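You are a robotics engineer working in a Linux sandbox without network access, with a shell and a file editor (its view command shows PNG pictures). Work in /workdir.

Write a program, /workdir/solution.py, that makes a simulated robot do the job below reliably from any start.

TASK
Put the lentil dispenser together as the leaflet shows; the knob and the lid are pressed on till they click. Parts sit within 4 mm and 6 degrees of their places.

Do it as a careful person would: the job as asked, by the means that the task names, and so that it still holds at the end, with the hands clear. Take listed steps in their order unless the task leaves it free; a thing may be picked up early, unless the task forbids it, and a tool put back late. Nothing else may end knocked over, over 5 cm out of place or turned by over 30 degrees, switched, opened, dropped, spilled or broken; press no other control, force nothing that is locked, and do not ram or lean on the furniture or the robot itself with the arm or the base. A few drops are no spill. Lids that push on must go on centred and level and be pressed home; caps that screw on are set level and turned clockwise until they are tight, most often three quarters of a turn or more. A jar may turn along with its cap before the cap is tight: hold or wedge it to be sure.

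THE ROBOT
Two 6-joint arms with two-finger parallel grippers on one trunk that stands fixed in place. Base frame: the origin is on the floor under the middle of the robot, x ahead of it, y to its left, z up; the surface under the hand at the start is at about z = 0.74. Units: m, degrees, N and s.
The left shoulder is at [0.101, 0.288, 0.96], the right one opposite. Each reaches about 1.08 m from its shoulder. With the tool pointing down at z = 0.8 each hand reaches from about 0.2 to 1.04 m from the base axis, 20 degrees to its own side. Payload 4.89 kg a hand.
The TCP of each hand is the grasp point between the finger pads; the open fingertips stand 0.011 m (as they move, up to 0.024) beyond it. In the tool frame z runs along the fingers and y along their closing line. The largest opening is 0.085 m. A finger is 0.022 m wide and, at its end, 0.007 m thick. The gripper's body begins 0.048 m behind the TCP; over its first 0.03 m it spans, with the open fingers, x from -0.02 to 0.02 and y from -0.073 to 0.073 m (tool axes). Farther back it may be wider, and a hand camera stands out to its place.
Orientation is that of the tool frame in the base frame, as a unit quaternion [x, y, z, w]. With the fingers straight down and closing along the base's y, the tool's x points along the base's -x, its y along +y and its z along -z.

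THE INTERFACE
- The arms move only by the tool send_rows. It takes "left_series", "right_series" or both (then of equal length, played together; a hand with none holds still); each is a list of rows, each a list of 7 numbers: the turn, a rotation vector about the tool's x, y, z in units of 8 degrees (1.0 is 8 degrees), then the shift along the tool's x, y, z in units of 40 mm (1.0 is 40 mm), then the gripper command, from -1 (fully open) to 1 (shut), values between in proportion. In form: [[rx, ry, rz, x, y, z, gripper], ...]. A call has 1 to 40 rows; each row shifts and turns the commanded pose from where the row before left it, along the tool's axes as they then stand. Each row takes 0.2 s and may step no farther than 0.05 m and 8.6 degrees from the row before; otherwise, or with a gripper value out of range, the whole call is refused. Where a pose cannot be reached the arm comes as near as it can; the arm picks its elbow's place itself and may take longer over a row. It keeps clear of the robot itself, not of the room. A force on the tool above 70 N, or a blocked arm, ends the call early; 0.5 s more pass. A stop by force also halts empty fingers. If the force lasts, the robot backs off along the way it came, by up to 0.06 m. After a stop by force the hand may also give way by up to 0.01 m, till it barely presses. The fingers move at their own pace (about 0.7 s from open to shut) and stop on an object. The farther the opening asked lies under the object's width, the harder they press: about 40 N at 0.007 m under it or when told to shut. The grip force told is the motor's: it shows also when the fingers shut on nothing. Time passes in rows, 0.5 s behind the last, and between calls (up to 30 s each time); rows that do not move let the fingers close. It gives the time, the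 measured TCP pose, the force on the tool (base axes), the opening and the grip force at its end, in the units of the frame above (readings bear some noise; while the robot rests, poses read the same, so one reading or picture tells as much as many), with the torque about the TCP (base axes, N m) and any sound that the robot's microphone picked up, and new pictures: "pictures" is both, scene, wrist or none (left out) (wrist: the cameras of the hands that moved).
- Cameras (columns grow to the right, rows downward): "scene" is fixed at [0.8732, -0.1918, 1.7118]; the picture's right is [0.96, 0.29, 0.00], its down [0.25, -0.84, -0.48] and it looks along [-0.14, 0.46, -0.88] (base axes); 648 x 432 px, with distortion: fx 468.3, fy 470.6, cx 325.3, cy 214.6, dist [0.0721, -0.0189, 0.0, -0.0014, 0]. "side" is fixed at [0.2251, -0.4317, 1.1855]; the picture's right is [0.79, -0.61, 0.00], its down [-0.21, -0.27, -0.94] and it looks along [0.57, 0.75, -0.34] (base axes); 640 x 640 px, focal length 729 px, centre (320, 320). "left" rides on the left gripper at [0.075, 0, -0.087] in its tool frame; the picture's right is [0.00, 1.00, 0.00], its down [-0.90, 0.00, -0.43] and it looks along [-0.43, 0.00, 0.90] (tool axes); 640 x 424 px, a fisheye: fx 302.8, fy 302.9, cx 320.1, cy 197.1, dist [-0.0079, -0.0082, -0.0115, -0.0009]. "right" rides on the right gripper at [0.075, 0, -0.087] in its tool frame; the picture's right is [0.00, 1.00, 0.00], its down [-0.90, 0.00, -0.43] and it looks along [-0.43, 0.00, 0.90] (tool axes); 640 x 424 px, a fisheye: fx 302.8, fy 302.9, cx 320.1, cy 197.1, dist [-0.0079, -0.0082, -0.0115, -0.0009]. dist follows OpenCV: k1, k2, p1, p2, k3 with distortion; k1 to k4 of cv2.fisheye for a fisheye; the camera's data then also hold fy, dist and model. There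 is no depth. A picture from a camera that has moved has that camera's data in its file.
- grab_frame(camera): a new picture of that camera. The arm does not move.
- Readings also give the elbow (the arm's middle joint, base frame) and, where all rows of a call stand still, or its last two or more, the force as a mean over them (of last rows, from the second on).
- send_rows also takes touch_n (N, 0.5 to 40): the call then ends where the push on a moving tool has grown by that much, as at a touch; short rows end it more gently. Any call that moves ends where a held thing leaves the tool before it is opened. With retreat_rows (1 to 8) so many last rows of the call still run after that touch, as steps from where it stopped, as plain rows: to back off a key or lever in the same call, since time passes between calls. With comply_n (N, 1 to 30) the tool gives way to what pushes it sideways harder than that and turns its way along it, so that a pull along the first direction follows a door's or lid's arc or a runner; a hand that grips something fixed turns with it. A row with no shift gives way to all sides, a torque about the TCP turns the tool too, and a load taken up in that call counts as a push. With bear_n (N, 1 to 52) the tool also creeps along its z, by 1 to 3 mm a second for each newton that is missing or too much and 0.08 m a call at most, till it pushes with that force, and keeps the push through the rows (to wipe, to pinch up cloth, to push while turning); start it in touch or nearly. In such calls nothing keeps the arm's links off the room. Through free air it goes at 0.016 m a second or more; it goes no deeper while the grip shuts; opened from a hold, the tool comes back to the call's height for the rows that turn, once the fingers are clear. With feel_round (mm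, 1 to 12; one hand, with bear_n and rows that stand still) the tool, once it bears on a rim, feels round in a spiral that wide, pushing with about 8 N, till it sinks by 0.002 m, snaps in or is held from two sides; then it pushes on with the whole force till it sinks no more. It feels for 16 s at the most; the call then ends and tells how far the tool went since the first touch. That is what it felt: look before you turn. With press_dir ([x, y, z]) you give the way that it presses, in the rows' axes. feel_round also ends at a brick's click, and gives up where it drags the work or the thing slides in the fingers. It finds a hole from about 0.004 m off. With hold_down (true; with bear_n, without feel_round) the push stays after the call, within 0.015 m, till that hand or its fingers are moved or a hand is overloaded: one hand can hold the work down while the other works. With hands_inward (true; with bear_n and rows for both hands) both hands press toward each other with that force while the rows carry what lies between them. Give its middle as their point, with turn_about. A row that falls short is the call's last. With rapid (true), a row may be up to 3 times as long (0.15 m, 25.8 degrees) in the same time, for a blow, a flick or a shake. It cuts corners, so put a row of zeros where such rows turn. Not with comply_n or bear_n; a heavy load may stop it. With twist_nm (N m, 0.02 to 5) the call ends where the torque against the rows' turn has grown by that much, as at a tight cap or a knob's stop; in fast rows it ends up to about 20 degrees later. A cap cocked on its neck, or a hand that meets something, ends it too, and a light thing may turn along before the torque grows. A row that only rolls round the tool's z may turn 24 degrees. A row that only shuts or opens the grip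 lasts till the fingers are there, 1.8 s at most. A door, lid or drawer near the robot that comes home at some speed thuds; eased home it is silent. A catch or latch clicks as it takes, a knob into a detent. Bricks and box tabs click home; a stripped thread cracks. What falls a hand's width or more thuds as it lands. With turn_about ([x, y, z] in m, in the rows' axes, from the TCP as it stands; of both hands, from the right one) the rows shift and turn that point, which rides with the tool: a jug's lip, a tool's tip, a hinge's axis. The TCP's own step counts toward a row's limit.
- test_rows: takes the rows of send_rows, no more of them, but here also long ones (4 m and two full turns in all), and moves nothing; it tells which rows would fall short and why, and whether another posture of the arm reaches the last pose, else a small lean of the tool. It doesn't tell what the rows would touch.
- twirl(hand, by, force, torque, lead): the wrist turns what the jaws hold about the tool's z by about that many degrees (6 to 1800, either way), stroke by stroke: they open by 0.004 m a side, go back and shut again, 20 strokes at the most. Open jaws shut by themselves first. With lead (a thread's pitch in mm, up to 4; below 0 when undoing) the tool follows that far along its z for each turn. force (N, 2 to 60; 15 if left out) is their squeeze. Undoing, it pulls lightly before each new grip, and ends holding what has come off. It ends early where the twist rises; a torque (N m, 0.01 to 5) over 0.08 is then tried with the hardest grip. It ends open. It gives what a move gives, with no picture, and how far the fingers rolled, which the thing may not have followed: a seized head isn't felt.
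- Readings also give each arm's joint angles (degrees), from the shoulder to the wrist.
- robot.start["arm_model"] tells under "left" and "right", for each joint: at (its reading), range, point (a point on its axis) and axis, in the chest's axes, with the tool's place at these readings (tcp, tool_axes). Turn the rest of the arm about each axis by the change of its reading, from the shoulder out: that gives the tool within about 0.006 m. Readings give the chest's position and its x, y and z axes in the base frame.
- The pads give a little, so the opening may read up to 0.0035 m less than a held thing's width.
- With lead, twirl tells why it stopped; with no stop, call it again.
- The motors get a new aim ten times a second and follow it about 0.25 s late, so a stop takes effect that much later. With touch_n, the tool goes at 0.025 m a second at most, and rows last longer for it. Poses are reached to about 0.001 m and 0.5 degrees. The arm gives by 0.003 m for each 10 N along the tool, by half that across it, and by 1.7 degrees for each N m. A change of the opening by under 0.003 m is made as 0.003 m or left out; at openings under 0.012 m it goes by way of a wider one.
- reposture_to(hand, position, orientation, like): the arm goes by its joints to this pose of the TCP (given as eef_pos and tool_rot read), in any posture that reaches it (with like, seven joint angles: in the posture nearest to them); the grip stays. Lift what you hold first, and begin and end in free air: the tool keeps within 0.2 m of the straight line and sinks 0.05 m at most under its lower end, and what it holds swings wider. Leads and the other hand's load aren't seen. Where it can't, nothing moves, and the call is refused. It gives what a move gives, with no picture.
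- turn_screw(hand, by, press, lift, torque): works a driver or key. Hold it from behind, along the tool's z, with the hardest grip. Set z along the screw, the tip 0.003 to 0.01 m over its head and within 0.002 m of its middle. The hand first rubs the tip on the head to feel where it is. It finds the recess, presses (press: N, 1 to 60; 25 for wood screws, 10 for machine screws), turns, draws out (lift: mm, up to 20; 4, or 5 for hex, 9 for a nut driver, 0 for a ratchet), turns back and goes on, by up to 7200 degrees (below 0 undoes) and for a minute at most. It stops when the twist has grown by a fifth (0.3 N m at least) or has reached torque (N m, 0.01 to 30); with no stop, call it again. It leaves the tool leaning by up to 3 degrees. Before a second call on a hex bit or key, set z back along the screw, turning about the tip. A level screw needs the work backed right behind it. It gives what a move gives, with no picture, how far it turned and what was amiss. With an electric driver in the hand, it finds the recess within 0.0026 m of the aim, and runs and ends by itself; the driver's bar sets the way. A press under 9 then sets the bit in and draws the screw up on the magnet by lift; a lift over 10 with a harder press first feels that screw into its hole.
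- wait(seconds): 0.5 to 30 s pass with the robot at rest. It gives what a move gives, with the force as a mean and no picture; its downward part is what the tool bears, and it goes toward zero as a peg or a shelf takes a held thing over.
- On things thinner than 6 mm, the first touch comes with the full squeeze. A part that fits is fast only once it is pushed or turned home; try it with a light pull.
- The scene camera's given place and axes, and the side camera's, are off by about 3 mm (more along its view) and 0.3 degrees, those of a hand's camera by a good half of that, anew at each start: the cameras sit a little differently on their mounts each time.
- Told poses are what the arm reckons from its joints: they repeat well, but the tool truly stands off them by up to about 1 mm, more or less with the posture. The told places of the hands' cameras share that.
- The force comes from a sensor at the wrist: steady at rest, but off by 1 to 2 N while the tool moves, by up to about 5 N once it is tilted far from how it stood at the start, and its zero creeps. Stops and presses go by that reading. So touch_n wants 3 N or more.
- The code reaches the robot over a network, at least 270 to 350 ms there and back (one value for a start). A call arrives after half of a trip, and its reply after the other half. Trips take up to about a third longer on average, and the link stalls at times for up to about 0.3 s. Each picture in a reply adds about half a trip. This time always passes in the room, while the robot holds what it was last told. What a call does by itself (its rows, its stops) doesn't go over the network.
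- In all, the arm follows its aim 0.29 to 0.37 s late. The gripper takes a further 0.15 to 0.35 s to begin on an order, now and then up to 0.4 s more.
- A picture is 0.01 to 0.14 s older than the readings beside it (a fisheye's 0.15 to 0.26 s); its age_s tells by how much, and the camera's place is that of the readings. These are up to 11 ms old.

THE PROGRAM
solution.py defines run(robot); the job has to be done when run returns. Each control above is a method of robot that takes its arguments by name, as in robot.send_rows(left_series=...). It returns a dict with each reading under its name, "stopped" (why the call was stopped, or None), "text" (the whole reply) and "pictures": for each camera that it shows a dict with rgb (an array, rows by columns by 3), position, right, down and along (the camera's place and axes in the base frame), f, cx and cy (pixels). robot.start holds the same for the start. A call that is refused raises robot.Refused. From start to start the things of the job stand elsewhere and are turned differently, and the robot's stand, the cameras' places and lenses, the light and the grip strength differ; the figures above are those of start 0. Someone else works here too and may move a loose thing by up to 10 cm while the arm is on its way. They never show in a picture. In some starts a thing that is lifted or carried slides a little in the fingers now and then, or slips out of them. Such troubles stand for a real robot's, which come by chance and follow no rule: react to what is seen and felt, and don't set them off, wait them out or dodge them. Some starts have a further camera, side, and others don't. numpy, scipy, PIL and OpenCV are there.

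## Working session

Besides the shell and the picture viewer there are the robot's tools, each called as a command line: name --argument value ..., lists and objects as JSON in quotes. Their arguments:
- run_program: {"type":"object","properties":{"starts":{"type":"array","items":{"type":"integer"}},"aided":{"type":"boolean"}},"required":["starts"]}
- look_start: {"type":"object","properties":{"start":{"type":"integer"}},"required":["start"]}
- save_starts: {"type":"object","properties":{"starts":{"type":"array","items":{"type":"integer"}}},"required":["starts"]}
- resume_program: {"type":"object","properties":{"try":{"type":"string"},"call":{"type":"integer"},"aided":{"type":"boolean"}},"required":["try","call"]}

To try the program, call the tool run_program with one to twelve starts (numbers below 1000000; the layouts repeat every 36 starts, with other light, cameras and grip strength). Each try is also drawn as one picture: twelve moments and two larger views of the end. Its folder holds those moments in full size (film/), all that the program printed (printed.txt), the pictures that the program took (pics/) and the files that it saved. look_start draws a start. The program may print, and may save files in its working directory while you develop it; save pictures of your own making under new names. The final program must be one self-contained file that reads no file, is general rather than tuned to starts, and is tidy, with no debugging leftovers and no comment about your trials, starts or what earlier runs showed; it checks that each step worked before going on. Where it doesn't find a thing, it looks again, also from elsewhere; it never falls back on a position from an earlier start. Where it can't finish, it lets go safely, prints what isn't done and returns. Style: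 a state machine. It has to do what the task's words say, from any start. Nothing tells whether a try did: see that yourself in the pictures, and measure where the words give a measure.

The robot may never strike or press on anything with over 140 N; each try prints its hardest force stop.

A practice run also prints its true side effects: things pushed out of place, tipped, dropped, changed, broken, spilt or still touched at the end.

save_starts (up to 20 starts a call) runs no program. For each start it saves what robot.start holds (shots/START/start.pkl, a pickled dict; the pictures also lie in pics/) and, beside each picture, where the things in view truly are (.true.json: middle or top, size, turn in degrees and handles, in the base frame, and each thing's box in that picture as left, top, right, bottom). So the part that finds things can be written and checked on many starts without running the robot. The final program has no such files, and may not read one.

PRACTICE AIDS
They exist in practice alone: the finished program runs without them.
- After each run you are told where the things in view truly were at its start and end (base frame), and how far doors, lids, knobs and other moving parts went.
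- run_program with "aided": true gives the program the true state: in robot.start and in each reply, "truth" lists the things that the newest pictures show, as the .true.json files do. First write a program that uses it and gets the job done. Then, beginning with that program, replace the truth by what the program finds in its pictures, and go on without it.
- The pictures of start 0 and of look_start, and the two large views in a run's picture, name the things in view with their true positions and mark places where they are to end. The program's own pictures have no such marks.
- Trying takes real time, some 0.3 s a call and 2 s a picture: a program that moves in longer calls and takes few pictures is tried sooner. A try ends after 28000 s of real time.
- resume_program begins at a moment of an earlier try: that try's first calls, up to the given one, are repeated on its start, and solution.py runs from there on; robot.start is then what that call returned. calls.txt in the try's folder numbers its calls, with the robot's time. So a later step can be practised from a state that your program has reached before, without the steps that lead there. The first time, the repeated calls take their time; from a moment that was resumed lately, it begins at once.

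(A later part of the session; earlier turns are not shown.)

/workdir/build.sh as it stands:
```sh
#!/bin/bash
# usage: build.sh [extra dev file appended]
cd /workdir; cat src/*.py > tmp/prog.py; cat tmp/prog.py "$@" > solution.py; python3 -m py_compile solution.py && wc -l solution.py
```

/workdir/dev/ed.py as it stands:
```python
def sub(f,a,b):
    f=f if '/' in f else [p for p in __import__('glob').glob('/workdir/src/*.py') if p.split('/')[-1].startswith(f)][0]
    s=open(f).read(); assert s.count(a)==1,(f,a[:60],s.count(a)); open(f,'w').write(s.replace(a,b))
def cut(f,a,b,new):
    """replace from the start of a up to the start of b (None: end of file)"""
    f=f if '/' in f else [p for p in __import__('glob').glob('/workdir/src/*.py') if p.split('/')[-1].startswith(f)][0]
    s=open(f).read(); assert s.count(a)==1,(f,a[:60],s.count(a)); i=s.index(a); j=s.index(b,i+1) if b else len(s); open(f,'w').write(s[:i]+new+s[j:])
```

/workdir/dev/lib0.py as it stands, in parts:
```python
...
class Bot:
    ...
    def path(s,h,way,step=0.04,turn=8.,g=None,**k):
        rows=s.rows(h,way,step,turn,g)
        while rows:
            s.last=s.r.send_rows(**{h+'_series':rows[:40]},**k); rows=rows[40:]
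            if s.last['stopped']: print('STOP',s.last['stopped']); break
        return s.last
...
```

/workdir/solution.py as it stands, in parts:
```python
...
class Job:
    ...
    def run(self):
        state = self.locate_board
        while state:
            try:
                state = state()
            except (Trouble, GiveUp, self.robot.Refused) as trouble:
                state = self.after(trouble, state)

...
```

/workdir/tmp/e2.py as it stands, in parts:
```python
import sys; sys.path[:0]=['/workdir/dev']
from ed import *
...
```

run_program --starts '[68,93,121,122,123,124,125,126,127,128]' --aided true

```text
start 68: the program ran to its end; ended at 678 s after 313 calls; force stops 0; side effects: none; picture: runs/033_start68/film.png
truly, at the start (base frame, m): dispenser foot middle [0.834, 0.324, 0.772], turned 144.0 degrees; spill tray middle [0.839, 0.48, 0.762], turned -90.0 degrees; catch cup middle [0.766, 0.645, 0.777], turned -74.0 degrees; post middle [0.699, 0.455, 0.798], turned -90.0 degrees; post middle [0.699, 0.515, 0.798], turned -90.0 degrees; bridge middle [0.925, 0.659, 0.759], turned -150.0 degrees; wheel housing middle [0.652, 0.354, 0.787], turned 137.0 degrees; paddle wheel middle [0.713, 0.185, 0.775], turned -90.0 degrees; canister middle [0.831, -0.003, 0.794], turned 41.0 degrees; turning knob middle [0.749, 0.087, 0.766], turned -63.0 degrees; canister lid middle [0.674, -0.003, 0.769], turned 157.0 degrees; checked napkin middle [0.82, -0.192, 0.761], its own corners [[0.827, -0.147, 0.741], [0.717, -0.17, 0.742], [0.845, -0.2, 0.78], [0.909, -0.246, 0.741]], 27% lying open
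truly, at the end (base frame, m): dispenser foot middle [0.834, 0.324, 0.772], turned 144.0 degrees; spill tray middle [0.834, 0.325, 0.776], turned 144.0 degrees; catch cup middle [0.835, 0.326, 0.795], turned -95.0 degrees; post middle [0.787, 0.357, 0.812], turned -126.0 degrees; post middle [0.881, 0.29, 0.812], turned -126.0 degrees; bridge middle [0.834, 0.324, 0.85], turned 144.0 degrees; wheel housing middle [0.833, 0.325, 0.879], turned 144.0 degrees; paddle wheel middle [0.831, 0.321, 0.887], turned -36.0 degrees; canister middle [0.833, 0.325, 0.94], turned 144.0 degrees; turning knob middle [0.81, 0.291, 0.887], turned 142.0 degrees; canister lid middle [0.833, 0.325, 0.986], turned 145.0 degrees; door lever middle [0.489, 0.972, 1.021], turned to -0.0 degrees (shut 0.0, open 40.0); checked napkin middle [0.82, -0.192, 0.761], its own corners [[0.827, -0.147, 0.741], [0.717, -0.17, 0.742], [0.845, -0.2, 0.78], [0.909, -0.246, 0.741]], 27% lying open
truly, parts that move: door lever turns from 0 (shut) to 40 (open) degrees: -0 at the start, -0 to -0 on the way, -0 at the end
The dispenser is put together.
real s 1053 rows/pics [785.  72.] cpu 106 setbacks {}

start 93: the program ran to its end; ended at 732 s after 339 calls; force stops 0; side effects: none; picture: runs/033_start93/film.png
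truly, at the start (base frame, m): dispenser foot middle [0.774, 0.409, 0.772], turned -90.0 degrees; spill tray middle [0.838, 0.569, 0.762], turned -90.0 degrees; catch cup middle [0.684, 0.686, 0.777], turned -36.0 degrees; post middle [0.698, 0.543, 0.798], turned -90.0 degrees; post middle [0.698, 0.603, 0.798], turned -90.0 degrees; bridge middle [0.803, 0.751, 0.759], turned 86.0 degrees; wheel housing middle [0.821, 0.279, 0.787], turned 138.0 degrees; paddle wheel middle [0.714, 0.273, 0.775], turned -90.0 degrees; canister middle [0.866, 0.126, 0.794], turned 85.0 degrees; turning knob middle [0.663, 0.116, 0.766], turned 14.0 degrees; canister lid middle [0.697, 0.039, 0.769], turned 87.0 degrees; checked napkin middle [0.82, -0.092, 0.761], its own corners [[0.827, -0.047, 0.741], [0.717, -0.07, 0.742], [0.845, -0.1, 0.78], [0.909, -0.146, 0.741]], 27% lying open
truly, at the end (base frame, m): dispenser foot middle [0.754, 0.408, 0.772], turned -50.0 degrees; spill tray middle [0.754, 0.409, 0.776], turned 130.0 degrees; catch cup middle [0.755, 0.408, 0.795], turned -57.0 degrees; post middle [0.717, 0.453, 0.812], turned -50.0 degrees; post middle [0.791, 0.364, 0.812], turned -50.0 degrees; bridge middle [0.754, 0.409, 0.85], turned -50.0 degrees; wheel housing middle [0.754, 0.41, 0.879], turned 130.0 degrees; paddle wheel middle [0.75, 0.407, 0.887], turned -50.0 degrees; canister middle [0.754, 0.41, 0.94], turned 130.0 degrees; turning knob middle [0.722, 0.383, 0.887], turned 131.0 degrees; canister lid middle [0.754, 0.41, 0.986], turned 40.0 degrees; dispenser board middle [0.774, 0.409, 0.758], turned -90.0 degrees
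The dispenser is put together.
real s 1129 rows/pics [857.  77.] cpu 105 setbacks {}

start 121: the program ran to its end; ended at 713 s after 318 calls; force stops 0; side effects: none; picture: runs/033_start121/film.png
truly, at the start (base frame, m): dispenser foot middle [0.803, 0.334, 0.772], turned 178.0 degrees; spill tray middle [0.837, 0.471, 0.762], turned -90.0 degrees; catch cup middle [0.755, 0.683, 0.777], turned 20.0 degrees; post middle [0.697, 0.445, 0.798], turned -90.0 degrees; post middle [0.697, 0.505, 0.798], turned -90.0 degrees; bridge middle [0.851, 0.576, 0.766], turned -173.0 degrees; wheel housing middle [0.65, 0.267, 0.787], turned 97.0 degrees; paddle wheel middle [0.712, 0.175, 0.775], turned -90.0 degrees; canister middle [0.835, -0.012, 0.794], turned 90.0 degrees; turning knob middle [0.859, 0.107, 0.766], turned 23.0 degrees; canister lid middle [0.695, -0.066, 0.769], turned 155.0 degrees; checked napkin middle [0.82, -0.192, 0.761], its own corners [[0.827, -0.147, 0.741], [0.717, -0.17, 0.742], [0.845, -0.2, 0.78], [0.909, -0.246, 0.741]], 27% lying open
truly, at the end (base frame, m): dispenser foot middle [0.802, 0.333, 0.772], turned 169.0 degrees; spill tray middle [0.801, 0.334, 0.776], turned 169.0 degrees; catch cup middle [0.802, 0.334, 0.795], turned -7.0 degrees; post middle [0.745, 0.344, 0.812], turned -101.0 degrees; post middle [0.859, 0.322, 0.812], turned -101.0 degrees; bridge middle [0.802, 0.333, 0.85], turned 169.0 degrees; wheel housing middle [0.802, 0.334, 0.879], turned 169.0 degrees; paddle wheel middle [0.801, 0.329, 0.887], turned -11.0 degrees; canister middle [0.801, 0.334, 0.94], turned 169.0 degrees; turning knob middle [0.794, 0.294, 0.887], turned -11.0 degrees; canister lid middle [0.801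, 0.334, 0.986], turned 169.0 degrees; door lever middle [0.489, 0.972, 1.021], turned to -0.0 degrees (shut 0.0, open 40.0); checked napkin middle [0.82, -0.192, 0.761], its own corners [[0.827, -0.147, 0.741], [0.717, -0.17, 0.742], [0.845, -0.2, 0.78], [0.909, -0.246, 0.741]], 27% lying open
truly, parts that move: door lever turns from 0 (shut) to 40 (open) degrees: -0 at the start, -0 to -0 on the way, -0 at the end
The dispenser is put together.
real s 1090 rows/pics [826.  77.] cpu 102 setbacks {}

start 122: the program ran to its end; ended at 777 s after 366 calls; force stops 0; side effects: none; picture: runs/033_start122/film.png
truly, at the start (base frame, m): dispenser foot middle [0.774, 0.32, 0.772], turned -90.0 degrees; spill tray middle [0.866, 0.472, 0.762], turned 25.0 degrees; catch cup middle [0.668, 0.587, 0.777], turned -86.0 degrees; post middle [0.699, 0.455, 0.798], turned -90.0 degrees; post middle [0.699, 0.515, 0.798], turned -90.0 degrees; bridge middle [0.878, 0.692, 0.759], turned 91.0 degrees; wheel housing middle [0.815, 0.154, 0.787], turned 8.0 degrees; paddle wheel middle [0.713, 0.185, 0.775], turned -90.0 degrees; canister middle [0.863, 0.004, 0.794], turned 59.0 degrees; turning knob middle [0.74, -0.062, 0.766], turned 147.0 degrees; canister lid middle [0.646, 0.003, 0.769], turned 95.0 degrees; dispenser board middle [0.774, 0.32, 0.758], turned -90.0 degrees
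truly, at the end (base frame, m): dispenser foot middle [0.773, 0.32, 0.772], turned -80.0 degrees; spill tray middle [0.774, 0.321, 0.776], turned -80.0 degrees; catch cup middle [0.774, 0.321, 0.795], turned -121.0 degrees; post middle [0.763, 0.377, 0.812], turned -80.0 degrees; post middle [0.783, 0.263, 0.812], turned -80.0 degrees; bridge middle [0.773, 0.32, 0.85], turned -80.0 degrees; wheel housing middle [0.774, 0.321, 0.879], turned 100.0 degrees; paddle wheel middle [0.769, 0.321, 0.887], turned -80.0 degrees; canister middle [0.774, 0.322, 0.94], turned 10.0 degrees; turning knob middle [0.733, 0.314, 0.887], turned -74.0 degrees; canister lid middle [0.774, 0.322, 0.986], turned 10.0 degrees; door lever middle [0.489, 0.972, 1.021], turned to -0.0 degrees (shut 0.0, open 40.0); checked napkin middle [0.82, -0.192, 0.761], its own corners [[0.827, -0.146, 0.741], [0.717, -0.17, 0.742], [0.845, -0.199, 0.78], [0.909, -0.246, 0.741]], 27% lying open
truly, parts that move: door lever turns from 0 (shut) to 40 (open) degrees: -0 at the start, -0 to -0 on the way, -0 at the end
grasp: the knob is not between the fingers
The dispenser is put together.
real s 1175 rows/pics [904.  75.] cpu 108 setbacks {'knob': 1}

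start 123: the program ran to its end; ended at 1067 s after 484 calls; force stops 0; side effects: none; picture: runs/033_start123/film.png
truly, at the start (base frame, m): dispenser foot middle [0.785, 0.346, 0.772], turned -3.0 degrees; spill tray middle [0.839, 0.48, 0.762], turned -90.0 degrees; catch cup middle [0.73, 0.648, 0.777], turned -40.0 degrees; post middle [0.699, 0.455, 0.798], turned -90.0 degrees; post middle [0.699, 0.515, 0.798], turned -90.0 degrees; bridge middle [0.893, 0.701, 0.759], turned -156.0 degrees; wheel housing middle [0.98, -0.02, 0.768], turned -161.0 degrees; paddle wheel middle [0.713, 0.185, 0.775], turned -90.0 degrees; canister middle [0.801, 0.071, 0.794], turned 95.0 degrees; turning knob middle [0.887, 0.078, 0.766], turned 88.0 degrees; canister lid middle [0.696, 0.03, 0.769], turned -73.0 degrees; dispenser board middle [0.774, 0.32, 0.758], turned -90.0 degrees; checked napkin middle [0.82, -0.192, 0.761], its own corners [[0.827, -0.147, 0.741], [0.717, -0.17, 0.742], [0.845, -0.2, 0.78], [0.909, -0.246, 0.741]], 27% lying open
truly, at the end (base frame, m): dispenser foot middle [0.784, 0.345, 0.772], turned -13.0 degrees; spill tray middle [0.783, 0.344, 0.776], turned 167.0 degrees; catch cup middle [0.784, 0.344, 0.795], turned -68.0 degrees; post middle [0.728, 0.358, 0.812], turned -103.0 degrees; post middle [0.841, 0.331, 0.812], turned -103.0 degrees; bridge middle [0.784, 0.345, 0.85], turned 167.0 degrees; wheel housing middle [0.783, 0.345, 0.879], turned -13.0 degrees; paddle wheel middle [0.783, 0.341, 0.887], turned -14.0 degrees; canister middle [0.783, 0.346, 0.94], turned 167.0 degrees; turning knob middle [0.774, 0.306, 0.887], turned 166.0 degrees; canister lid middle [0.783, 0.346, 0.986], turned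 -103.0 degrees; door lever middle [0.489, 0.972, 1.021], turned to -0.0 degrees (shut 0.0, open 40.0); checked napkin middle [0.82, -0.192, 0.761], its own corners [[0.827, -0.147, 0.741], [0.717, -0.17, 0.742], [0.845, -0.2, 0.78], [0.909, -0.246, 0.741]], 27% lying open
truly, parts that move: door lever turns from 0 (shut) to 40 (open) degrees: -0 at the start, -0 to -0 on the way, -0 at the end
carry: the part left the fingers
the knob stopped 13.2 mm short
the knob stopped 10.9 mm short
the knob stopped 10.7 mm short
the knob stopped 8.7 mm short
The dispenser is put together.
real s 1678 rows/pics [1333.   98.] cpu 152 setbacks {'knob': 1}

start 124: the program ran to its end; ended at 686 s after 330 calls; force stops 0; side effects: none; picture: runs/033_start124/film.png
truly, at the start (base frame, m): dispenser foot middle [0.818, 0.277, 0.772], turned -19.0 degrees; spill tray middle [0.791, 0.444, 0.762], turned 108.0 degrees; catch cup middle [0.734, 0.618, 0.777], turned -30.0 degrees; post middle [0.697, 0.421, 0.798], turned -90.0 degrees; post middle [0.697, 0.481, 0.798], turned -90.0 degrees; bridge middle [0.863, 0.616, 0.766], turned 86.0 degrees; wheel housing middle [0.652, 0.253, 0.787], turned -176.0 degrees; paddle wheel middle [0.712, 0.151, 0.775], turned -90.0 degrees; canister middle [0.87, -0.026, 0.794], turned -66.0 degrees; turning knob middle [0.644, 0.079, 0.766], turned 91.0 degrees; canister lid middle [0.694, 0.002, 0.769], turned -178.0 degrees; checked napkin middle [0.82, -0.192, 0.761], its own corners [[0.827, -0.147, 0.741], [0.717, -0.17, 0.742], [0.845, -0.2, 0.78], [0.909, -0.246, 0.741]], 27% lying open; dispenser board middle [0.773, 0.286, 0.758], turned -90.0 degrees
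truly, at the end (base frame, m): dispenser foot middle [0.818, 0.277, 0.772], turned -19.0 degrees; spill tray middle [0.818, 0.276, 0.776], turned 161.0 degrees; catch cup middle [0.818, 0.275, 0.795], turned -68.0 degrees; post middle [0.763, 0.295, 0.812], turned -109.0 degrees; post middle [0.873, 0.257, 0.812], turned -109.0 degrees; bridge middle [0.818, 0.277, 0.85], turned -19.0 degrees; wheel housing middle [0.818, 0.277, 0.879], turned -19.0 degrees; paddle wheel middle [0.817, 0.272, 0.887], turned -19.0 degrees; canister middle [0.818, 0.277, 0.94], turned -109.0 degrees; turning knob middle [0.806, 0.238, 0.887], turned 161.0 degrees; canister lid middle [0.818, 0.277, 0.986], turned 161.0 degrees; door lever middle [0.489, 0.972, 1.021], turned to -0.0 degrees (shut 0.0, open 40.0); checked napkin middle [0.82, -0.192, 0.761], its own corners [[0.827, -0.147, 0.741], [0.717, -0.17, 0.742], [0.845, -0.2, 0.78], [0.909, -0.246, 0.741]], 27% lying open
truly, parts that move: door lever turns from 0 (shut) to 40 (open) degrees: -0 at the start, -0 to -0 on the way, -0 at the end
The dispenser is put together.
real s 1044 rows/pics [791.  70.] cpu 101 setbacks {}

start 125: the program ran to its end; ended at 779 s after 359 calls; force stops 0; side effects: none; picture: runs/033_start125/film.png
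truly, at the start (base frame, m): dispenser foot middle [0.85, 0.341, 0.772], turned 2.0 degrees; spill tray middle [0.889, 0.48, 0.762], turned -90.0 degrees; catch cup middle [0.754, 0.626, 0.777], turned 150.0 degrees; post middle [0.749, 0.455, 0.798], turned -90.0 degrees; post middle [0.749, 0.515, 0.798], turned -90.0 degrees; bridge middle [0.916, 0.655, 0.766], turned -13.0 degrees; wheel housing middle [0.863, 0.154, 0.787], turned -144.0 degrees; paddle wheel middle [0.763, 0.185, 0.775], turned -90.0 degrees; canister middle [0.941, 0.021, 0.794], turned -10.0 degrees; turning knob middle [0.719, -0.126, 0.75], turned 39.0 degrees; canister lid middle [0.816, -0.021, 0.769], turned -80.0 degrees
truly, at the end (base frame, m): dispenser foot middle [0.83, 0.34, 0.772], turned -28.0 degrees; spill tray middle [0.829, 0.341, 0.776], turned 152.0 degrees; catch cup middle [0.83, 0.341, 0.795], turned 122.0 degrees; post middle [0.779, 0.367, 0.812], turned -118.0 degrees; post middle [0.881, 0.313, 0.812], turned -118.0 degrees; bridge middle [0.83, 0.34, 0.85], turned -28.0 degrees; wheel housing middle [0.829, 0.341, 0.879], turned -28.0 degrees; paddle wheel middle [0.828, 0.337, 0.887], turned -28.0 degrees; canister middle [0.829, 0.342, 0.94], turned -118.0 degrees; turning knob middle [0.811, 0.305, 0.887], turned 152.0 degrees; canister lid middle [0.829, 0.342, 0.986], turned -118.0 degrees; door lever middle [0.539, 0.972, 1.021], turned to -0.0 degrees (shut 0.0, open 40.0)
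truly, parts that move: door lever turns from 0 (shut) to 40 (open) degrees: -0 at the start, -0 to -0 on the way, -0 at the end
The dispenser is put together.
real s 1181 rows/pics [912.  75.] cpu 105 setbacks {}

start 126: the program ran to its end; ended at 859 s after 396 calls; force stops 0; side effects: none; picture: runs/033_start126/film.png
truly, at the start (base frame, m): dispenser foot middle [0.782, 0.337, 0.772], turned -157.0 degrees; spill tray middle [0.839, 0.48, 0.762], turned -90.0 degrees; catch cup middle [0.718, 0.611, 0.777], turned -49.0 degrees; post middle [0.699, 0.455, 0.798], turned -90.0 degrees; post middle [0.699, 0.515, 0.798], turned -90.0 degrees; bridge middle [0.877, 0.644, 0.766], turned 52.0 degrees; wheel housing middle [0.818, 0.19, 0.787], turned 82.0 degrees; paddle wheel middle [0.713, 0.185, 0.775], turned -90.0 degrees; canister middle [0.862, 0.021, 0.794], turned 123.0 degrees; turning knob middle [0.775, 0.073, 0.766], turned 88.0 degrees; canister lid middle [0.67, 0.019, 0.769], turned 22.0 degrees; door lever middle [0.489, 0.972, 1.021], turned to -0.0 degrees (shut 0.0, open 40.0); checked napkin middle [0.82, -0.192, 0.761], its own corners [[0.827, -0.146, 0.741], [0.717, -0.17, 0.742], [0.845, -0.199, 0.78], [0.909, -0.246, 0.741]], 27% lying open; dispenser board middle [0.774, 0.32, 0.758], turned -90.0 degrees
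truly, at the end (base frame, m): dispenser foot middle [0.781, 0.335, 0.772], turned -8.0 degrees; spill tray middle [0.782, 0.335, 0.776], turned 172.0 degrees; catch cup middle [0.782, 0.335, 0.795], turned -77.0 degrees; post middle [0.724, 0.342, 0.812], turned -98.0 degrees; post middle [0.839, 0.326, 0.812], turned -98.0 degrees; bridge middle [0.782, 0.335, 0.85], turned -8.0 degrees; wheel housing middle [0.782, 0.335, 0.879], turned 172.0 degrees; paddle wheel middle [0.782, 0.33, 0.887], turned -8.0 degrees; canister middle [0.782, 0.336, 0.94], turned 82.0 degrees; turning knob middle [0.777, 0.295, 0.887], turned -8.0 degrees; canister lid middle [0.782, 0.336, 0.986], turned -8.0 degrees; door lever middle [0.489, 0.972, 1.021], turned to -0.0 degrees (shut 0.0, open 40.0); checked napkin middle [0.82, -0.192, 0.761], its own corners [[0.827, -0.146, 0.741], [0.717, -0.17, 0.742], [0.845, -0.199, 0.78], [0.909, -0.246, 0.741]], 27% lying open
truly, parts that move: door lever turns from 0 (shut) to 40 (open) degrees: -0 at the start, -0 to -0 on the way, -0 at the end
approach: the wheel is no longer where it was
carry: the part left the fingers
The dispenser is put together.
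real s 1266 rows/pics [976.  80.] cpu 116 setbacks {'wheel': 1, 'lid': 1}

start 127: the program ran to its end; ended at 674 s after 309 calls; force stops 0; side effects: none; picture: runs/033_start127/film.png
truly, at the start (base frame, m): dispenser foot middle [0.713, 0.332, 0.772], turned -175.0 degrees; spill tray middle [0.818, 0.477, 0.762], turned -60.0 degrees; catch cup middle [0.714, 0.614, 0.777], turned 100.0 degrees; post middle [0.699, 0.455, 0.798], turned -90.0 degrees; post middle [0.699, 0.515, 0.798], turned -90.0 degrees; bridge middle [0.854, 0.682, 0.759], turned -116.0 degrees; wheel housing middle [0.849, 0.185, 0.787], turned -90.0 degrees; paddle wheel middle [0.713, 0.185, 0.775], turned -90.0 degrees; canister middle [0.672, -0.03, 0.794], turned 162.0 degrees; turning knob middle [0.73, 0.104, 0.766], turned -135.0 degrees; canister lid middle [0.798, -0.029, 0.769], turned 78.0 degrees; checked napkin middle [0.82, -0.192, 0.761], its own corners [[0.827, -0.147, 0.741], [0.717, -0.17, 0.742], [0.845, -0.2, 0.78], [0.909, -0.246, 0.741]], 27% lying open; dispenser board middle [0.774, 0.32, 0.758], turned -90.0 degrees; door lever middle [0.489, 0.972, 1.021], turned to -0.0 degrees (shut 0.0, open 40.0)
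truly, at the end (base frame, m): dispenser foot middle [0.713, 0.332, 0.772], turned -175.0 degrees; spill tray middle [0.713, 0.332, 0.776], turned 5.0 degrees; catch cup middle [0.713, 0.331, 0.795], turned 75.0 degrees; post middle [0.655, 0.327, 0.812], turned -85.0 degrees; post middle [0.771, 0.336, 0.812], turned -85.0 degrees; bridge middle [0.713, 0.332, 0.85], turned -175.0 degrees; wheel housing middle [0.714, 0.332, 0.879], turned -175.0 degrees; paddle wheel middle [0.715, 0.328, 0.887], turned 5.0 degrees; canister middle [0.714, 0.332, 0.94], turned 93.0 degrees; turning knob middle [0.718, 0.292, 0.887], turned 5.0 degrees; canister lid middle [0.714, 0.332, 0.986], turned 93.0 degrees; door lever middle [0.489, 0.972, 1.021], turned to -0.0 degrees (shut 0.0, open 40.0); checked napkin middle [0.82, -0.192, 0.761], its own corners [[0.827, -0.147, 0.741], [0.717, -0.17, 0.742], [0.845, -0.2, 0.78], [0.909, -0.246, 0.741]], 27% lying open
truly, parts that move: door lever turns from 0 (shut) to 40 (open) degrees: -0 at the start, -0 to -0 on the way, -0 at the end
The dispenser is put together.
real s 1032 rows/pics [782.  68.] cpu 99 setbacks {}

start 128: the program ran to its end; ended at 786 s after 377 calls; force stops 0; side effects: none; picture: runs/033_start128/film.png
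truly, at the start (base frame, m): dispenser foot middle [0.815, 0.307, 0.772], turned 12.0 degrees; spill tray middle [0.793, 0.471, 0.762], turned 84.0 degrees; catch cup middle [0.695, 0.675, 0.777], turned 135.0 degrees; post middle [0.699, 0.455, 0.798], turned -90.0 degrees; post middle [0.699, 0.515, 0.798], turned -90.0 degrees; bridge middle [0.801, 0.62, 0.766], turned 68.0 degrees; wheel housing middle [0.849, 0.185, 0.787], turned -90.0 degrees; paddle wheel middle [0.713, 0.185, 0.775], turned -90.0 degrees; canister middle [0.827, 0.068, 0.794], turned 6.0 degrees; turning knob middle [0.729, -0.094, 0.75], turned -17.0 degrees; canister lid middle [0.675, 0.074, 0.769], turned -17.0 degrees; dispenser board middle [0.774, 0.32, 0.758], turned -90.0 degrees; checked napkin middle [0.82, -0.192, 0.761], its own corners [[0.827, -0.147, 0.741], [0.717, -0.17, 0.742], [0.845, -0.2, 0.78], [0.909, -0.246, 0.741]], 27% lying open
truly, at the end (base frame, m): dispenser foot middle [0.816, 0.305, 0.772], turned 171.0 degrees; spill tray middle [0.816, 0.304, 0.776], turned -8.0 degrees; catch cup middle [0.816, 0.304, 0.795], turned 111.0 degrees; post middle [0.759, 0.313, 0.812], turned -99.0 degrees; post middle [0.874, 0.296, 0.812], turned -99.0 degrees; bridge middle [0.817, 0.305, 0.85], turned -9.0 degrees; wheel housing middle [0.817, 0.305, 0.879], turned -8.0 degrees; paddle wheel middle [0.817, 0.301, 0.887], turned -8.0 degrees; canister middle [0.817, 0.306, 0.94], turned 82.0 degrees; turning knob middle [0.812, 0.265, 0.887], turned -8.0 degrees; canister lid middle [0.817, 0.306, 0.986], turned -8.0 degrees; door lever middle [0.489, 0.972, 1.021], turned to -0.0 degrees (shut 0.0, open 40.0); checked napkin middle [0.82, -0.192, 0.761], its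 own corners [[0.827, -0.147, 0.741], [0.717, -0.17, 0.742], [0.845, -0.2, 0.78], [0.909, -0.246, 0.741]], 27% lying open
truly, parts that move: door lever turns from 0 (shut) to 40 (open) degrees: -0 at the start, -0 to -0 on the way, -0 at the end
grasp: the hand met something on its way to the tray
approach: the tray is no longer where it was
The dispenser is put together.
real s 1214 rows/pics [939.  72.] cpu 109 setbacks {'tray': 2}
```

```bash
cd /workdir; grep -A40 "choose knob" runs/033_start123/trace.txt | sed -n 1,45p | cut -c1-260; echo; sed -n 1,16p runs/033_start128/trace.txt | cut -c1-260; echo;  grep -A9 "choose knob" runs/033_start122/trace.txt | head -12 | cut -c1-260
```

```text
[266 t573] choose knob left final=False lean 0/0 open 52 c2.3
[268 t581] approach 60 knob[-1.2 -1.3 -0.4] y88 t0
[276 t596] grasp 56 knob[-1.4 -0.9 -0.3] y88 t0 gap27.8 w1.0
   call 277 ['heard: thud'] stopped in row 17 (left hand): the held thing left the tool; the commanded pose is now the measured one
carry: the part left the fingers
[285 t618] inspect 68 37 44 52 41 70  cpu7
[292 t643] search missing [] doubt [] 0.67
[292 t643] choose knob right final=True lean 30/60 open 52 c0.0
[294 t650] approach 58 knob[ 1.7  0.9 -0.2] y58 t0
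[301 t664] grasp 59 knob[ 2.   1.2 -0.1] y58 t0 gap28.5 w0.6
[306 t678] hold_housing 42 knob[  1.    0.2 -30.1] y58 t0
[313 t696] aim 52 48 47 50 57 52 54 38 3 1 54 4 6 57 37 52 46 48 50 57 knob[3.  1.6 0.8] y166 t90 hous[ 3.2  1.4 -1.2] y-14 t0 slip[ 0.2  0.   0.8 -0.   0.   0. ] cpu10
     press 11.6:1/1h0.0 11.1:2/0h1.8 11.1:6/1h1.8 10.9:10/1h1.9 11.1:9/1h1.9 11.2:10/1h1.9 11.2:9/2h1.9 11.3:9/1h1.9 11.7:-0/0h1.1 lat [ -2.7 -11.3   0. ]
the knob stopped 13.2 mm short
[326 t722] aim 53 55 36 3 2 55 5 4 56 52 55 44 46 49 57 knob[2.7 1.1 0.5] y166 t91 hous[ 3.3 -1.4 -1.8] y-14 t0 slip[-0. -0.  0.  0.  0. -0.] cpu5
     press 9.4:0/1h0.0 9.1:2/0h1.8 8.9:6/1h1.9 9.2:11/3h1.6 9.3:11/1h1.6 9.8:11/2h1.6 9.3:12/1h1.6 9.5:12/0h1.6 9.8:16/1h1.1 10.4:0/0h1.6 lat [ -1.3 -10.4   0.2]
the knob stopped 10.9 mm short
[340 t750] aim 53 53 38 5 2 54 5 5 55 54 49 45 44 50 56 knob[2.6 1.2 0.5] y166 t91 hous[ 3.2 -1.  -3. ] y-14 t0 slip[-0.  0.  0. -0. -0.  0.] cpu5
     press 10.1:1/0h0.0 9.5:3/1h1.3 9.0:6/2h1.8 9.2:12/2h1.5 9.4:11/0h1.5 9.5:11/0h1.5 9.4:11/1h1.5 9.3:11/1h1.5 9.5:16/2h1.2 9.1:0/1h1.7 lat [-0.3 -9.3  0.2]
the knob stopped 10.7 mm short
[360 t789] aim 49 44 44 50 56 54 54 37 3 9 55 3 5 59 56 50 45 44 49 57 knob[3.1 1.8 0.6] y166 t91 hous[ 3.2 -2.6 -2.9] y-14 t0 slip[ 0. -0.  0.  0.  0.  0.] cpu9
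     press 7.8:1/0h0.0 7.5:2/1h1.8 7.4:8/1h1.9 7.3:7/1h1.9 7.3:12/2h1.7 7.5:12/2h1.7 7.2:13/1h1.7 7.3:12/1h1.7 7.4:16/2h1.3 7.3:0/0h1.8 lat [-1.3 -7.2  0.4]
the knob stopped 8.7 mm short
[374 t816] aim 54 55 35 2 6 56 38 6 57 54 48 45 44 47 55 knob[2.8 1.9 0.3] y164 t95 hous[ 3.  -4.5 -2.8] y-14 t0 slip[ 0.  -0.   0.2  0.  -0.  -0. ] cpu5
     press 6.0:0/1h0.0 5.6:3/2h0.9 5.4:5/3h-0.0 2.2:1/2h-2.2 1.0:1/2h-1.3 0.0:1/2h-0.2 -1.2:1/2h-0.1 -1.9:0/1h-0.3 -2.9:2/2h0.1 -3.0:3/1h0.1 -3.8:5/2h0.7 -3.4:1/3h1.5 lat [0.  3.5 1.5]
   call 401 ['heard: snap'] None
     press -3.7:1/1h0.0 -4.6:3/1h1.3 -4.7:6/1h1.3 -4.4:11/1h0.5 -4.9:13/2h0.4 -5.4:17/3h0.6! -5.7:18/3h0.6! -5.6:1/1h1.5! lat [2.4 5.2 1.2]
the knob is in its place
[410 t883] check_seat 43 43 51 57 33 75 47 knob[-0.7 -0.   0.4] y162 t97 hous[-0.  -1.   0.8] y-13 t7 tw[ 0.   1.8 -0.   0.  -0.   0. ] (0, -6.5) sway[-1.2 7.3] true br-2t7
[410 t883] choose canister left final=True lean 0/7 open 85 c0.2
[412 t890] approach 88 cani[-0.7 -1.4 -0.2] y95 t0
[422 t908] grasp 69 cani[-0.6 -1.3  0.3] y95 t0 gap75.9 w1.1
[424 t914] aim 54 54 51 42 23 53 52 54 47 46 49 37 58 64 cani[-0.8 -1.8  1.2] y166 t8 hous[ 0.3 -1.2  0.3] y-13 t7 slip[ 0.1 -0.  -0.3  0.  -0.1 -0.2] (0, -6.5) sway[-1.4 6.2] true br-2t7 cpu4
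     press 0.2:2/1 0.1:4/1 0.2:1/1 lat [ 0.2 -0.2  0.2]
the canister is in its place
[435 t935] check_seat 53 46 52 56 41 53 66 78 cani[ 0.1 -0.6  0.3] y166 t8 hous[-0.2 -2.7 -0.2] y-14 t8 tw[-0.1 -0.6  1.1 -0.6  0.1 -0.5] (0, -6.5) sway[-2.9 7.4] true br-3t8 ca-16t8
[435 t935] choose lid left final=True lean 0/8 open 48 c0.4
[437 t941] approach 95 lid[-0.1 -1.1 -0.5] y-73 t0
[447 t958] grasp 89 lid[ 0.  -1.  -0.4] y-73 t0 gap24.1 w1.6
[452 t971] aim 46 71 56 38 66 83 87 88 87 13 15 88 88 74 45 57 49 40 70 80 lid[ 0.6 -0.8 -1.2] y-103 t11 cani[-0.8 -0.4  0.1] y166 t10 slip[-1.2 -0.   0.4  0.1  0.5 -0.1] (-3.5, -10.5) sway[-4.6 10.5] true br-5t10 ca-21t10 cpu6
   call 463 ['heard: snap'] None
     press -0.8:3/0 -0.9:6/1 -1.2:12/0 -1.3:16/1 -2.3:21/1! -2.4:22/1! -1.8:2/0! lat [-0.5  0.2 -1.8]
[471 t1012] push_wheel 68 33 39 46 42 67 74 lid[ 4.6 16.  -1.9] y-103 t0 (3.5, 5) sway[5.1 -5.0] true br0t0 ca-1t0 li-2t0
[483 t1044] inspect 47 29 30 33 32 52 57 68 lid[ 0.2  0.4 -0.2] y-103 t0 (0, 0) sway[0.4 -1.1] true br0t0 ca1t0 li1t0 cpu17
The dispenser is put together.

[20 t40] survey missing [] doubt [] 0.76 cpu18
[20 t40] choose foot left final=True lean 0/0 open 46 c0.2
[22 t65] approach 70 foot[-0.5 -0.5 -0.3] y12 t0
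[32 t82] grasp 67 foot[-0.2 -1.2 -0.4] y12 t0 gap22.6 w12.8
[34 t89] aim 34 34 34 31 28 40 40 foot[-3.  -0.2 12. ] y171 t10 slip[ 0.  0. -0.  0.  0.  0.]
     press 24.9:-0/1 24.4:3/3 21.5:2/2 19.0:3/3 15.6:3/3 13.3:4/3 10.2:4/3 7.5:4/3 5.8:4/3 4.5:9/1 4.5:17/3 4.5:4/2 lat [ 1.9 -0.2  4.5]
[51 t115] check 71 foot[ 0.1 -1.3 -0.3] y171 t0
[51 t115] choose tray left final=True lean 0/0 open 85 c1.7
[53 t119] approach 94 tray[ 0.  -1.1 -0.7] y84 t0
grasp: the hand met something on its way to the tray
     left_eef_pos: [0.7942, 0.4693, 0.7791] | left_contact_force: [0.0, -0.6, 1.5] | left_grip_force: 0.0 | left_joint angles: [-14.3, 46.1, 0.0, 80.7, 127.6, 90.1, 69.2] | right_eef_pos: [0.4998, -0.2989, 1.0504] | right_contact_force: [0.2, 0.7, 0.2] | right
[61 t134] choose tray left final=True lean 0/0 open 85 c2.0
approach: the tray is no longer where it was
[63 t141] approach 7 
[71 t156] search missing [] doubt [] 0.70
[71 t156] choose tray left final=True lean 0/0 open 85 c1.7

[225 t456] choose knob right final=True lean 15/75 open 52 c1.1
[228 t466] approach 66 knob[-2.3  0.3 -0. ] y147 t0
grasp: the knob is not between the fingers
[234 t475] grasp 3  gap51.2 w0.0
[244 t495] search missing [] doubt [] 0.69
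[244 t495] choose knob right final=True lean 15/75 open 52 c1.1
[246 t502] approach 67 knob[-2.5  1.3 -0.1] y146 t0
[254 t516] grasp 63 knob[-2.7  1.5 -0.3] y146 t0 gap28.1 w1.1
[259 t529] hold_housing 34 knob[ -2.7   1.5 -30.3] y146 t0
[265 t543] aim 61 49 56 56 49 20 20 10 2 2 7 7 6 37 32 64 51 58 54 49 knob[-1.9  0.7 -2.3] y99 t90 hous[-1.3  0.4  0.1] y100 t0 slip[-0. -0.  0.  0.  0.  0.] cpu10
     press 0.0:1/0h0.0 -0.4:2/0h0.5 -1.3:5/0h1.2 -1.1:4/1h1.0 lat [1.  1.  0.4]
   call 290 ['heard: snap'] None
```

```bash
cd /workdir; python3 - <<'E'
import sys; sys.path[:0]=['/workdir/dev']
from ed import *
sub('g','''            except (Trouble, GiveUp, self.robot.Refused) as trouble:
''','''            except Exception as trouble:        # whatever it is, the hands have to end empty and clear
''')
E
./build.sh; grep -n -i "#.*\(start\|trial\|run\b\|test\|debug\)" solution.py; grep -n -i '""".*\(start\|trial\|debug\)' solution.py; grep -n "open(\|pickle\|truth\|import" solution.py; cp solution.py tmp/final_a.py
```

```text
2302 solution.py
548:    """Poses for the rows from A to B, starting and ending gently so that corners are not cut."""
7:import re
8:from collections import Counter
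9:from copy import copy
10:from dataclasses import dataclass, field
11:from functools import cached_property, lru_cache
12:from itertools import islice, product, starmap
14:import cv2
15:import numpy as np
16:from scipy.spatial.transform import Rotation
17:from scipy.stats import qmc
728:    def open(self):
```

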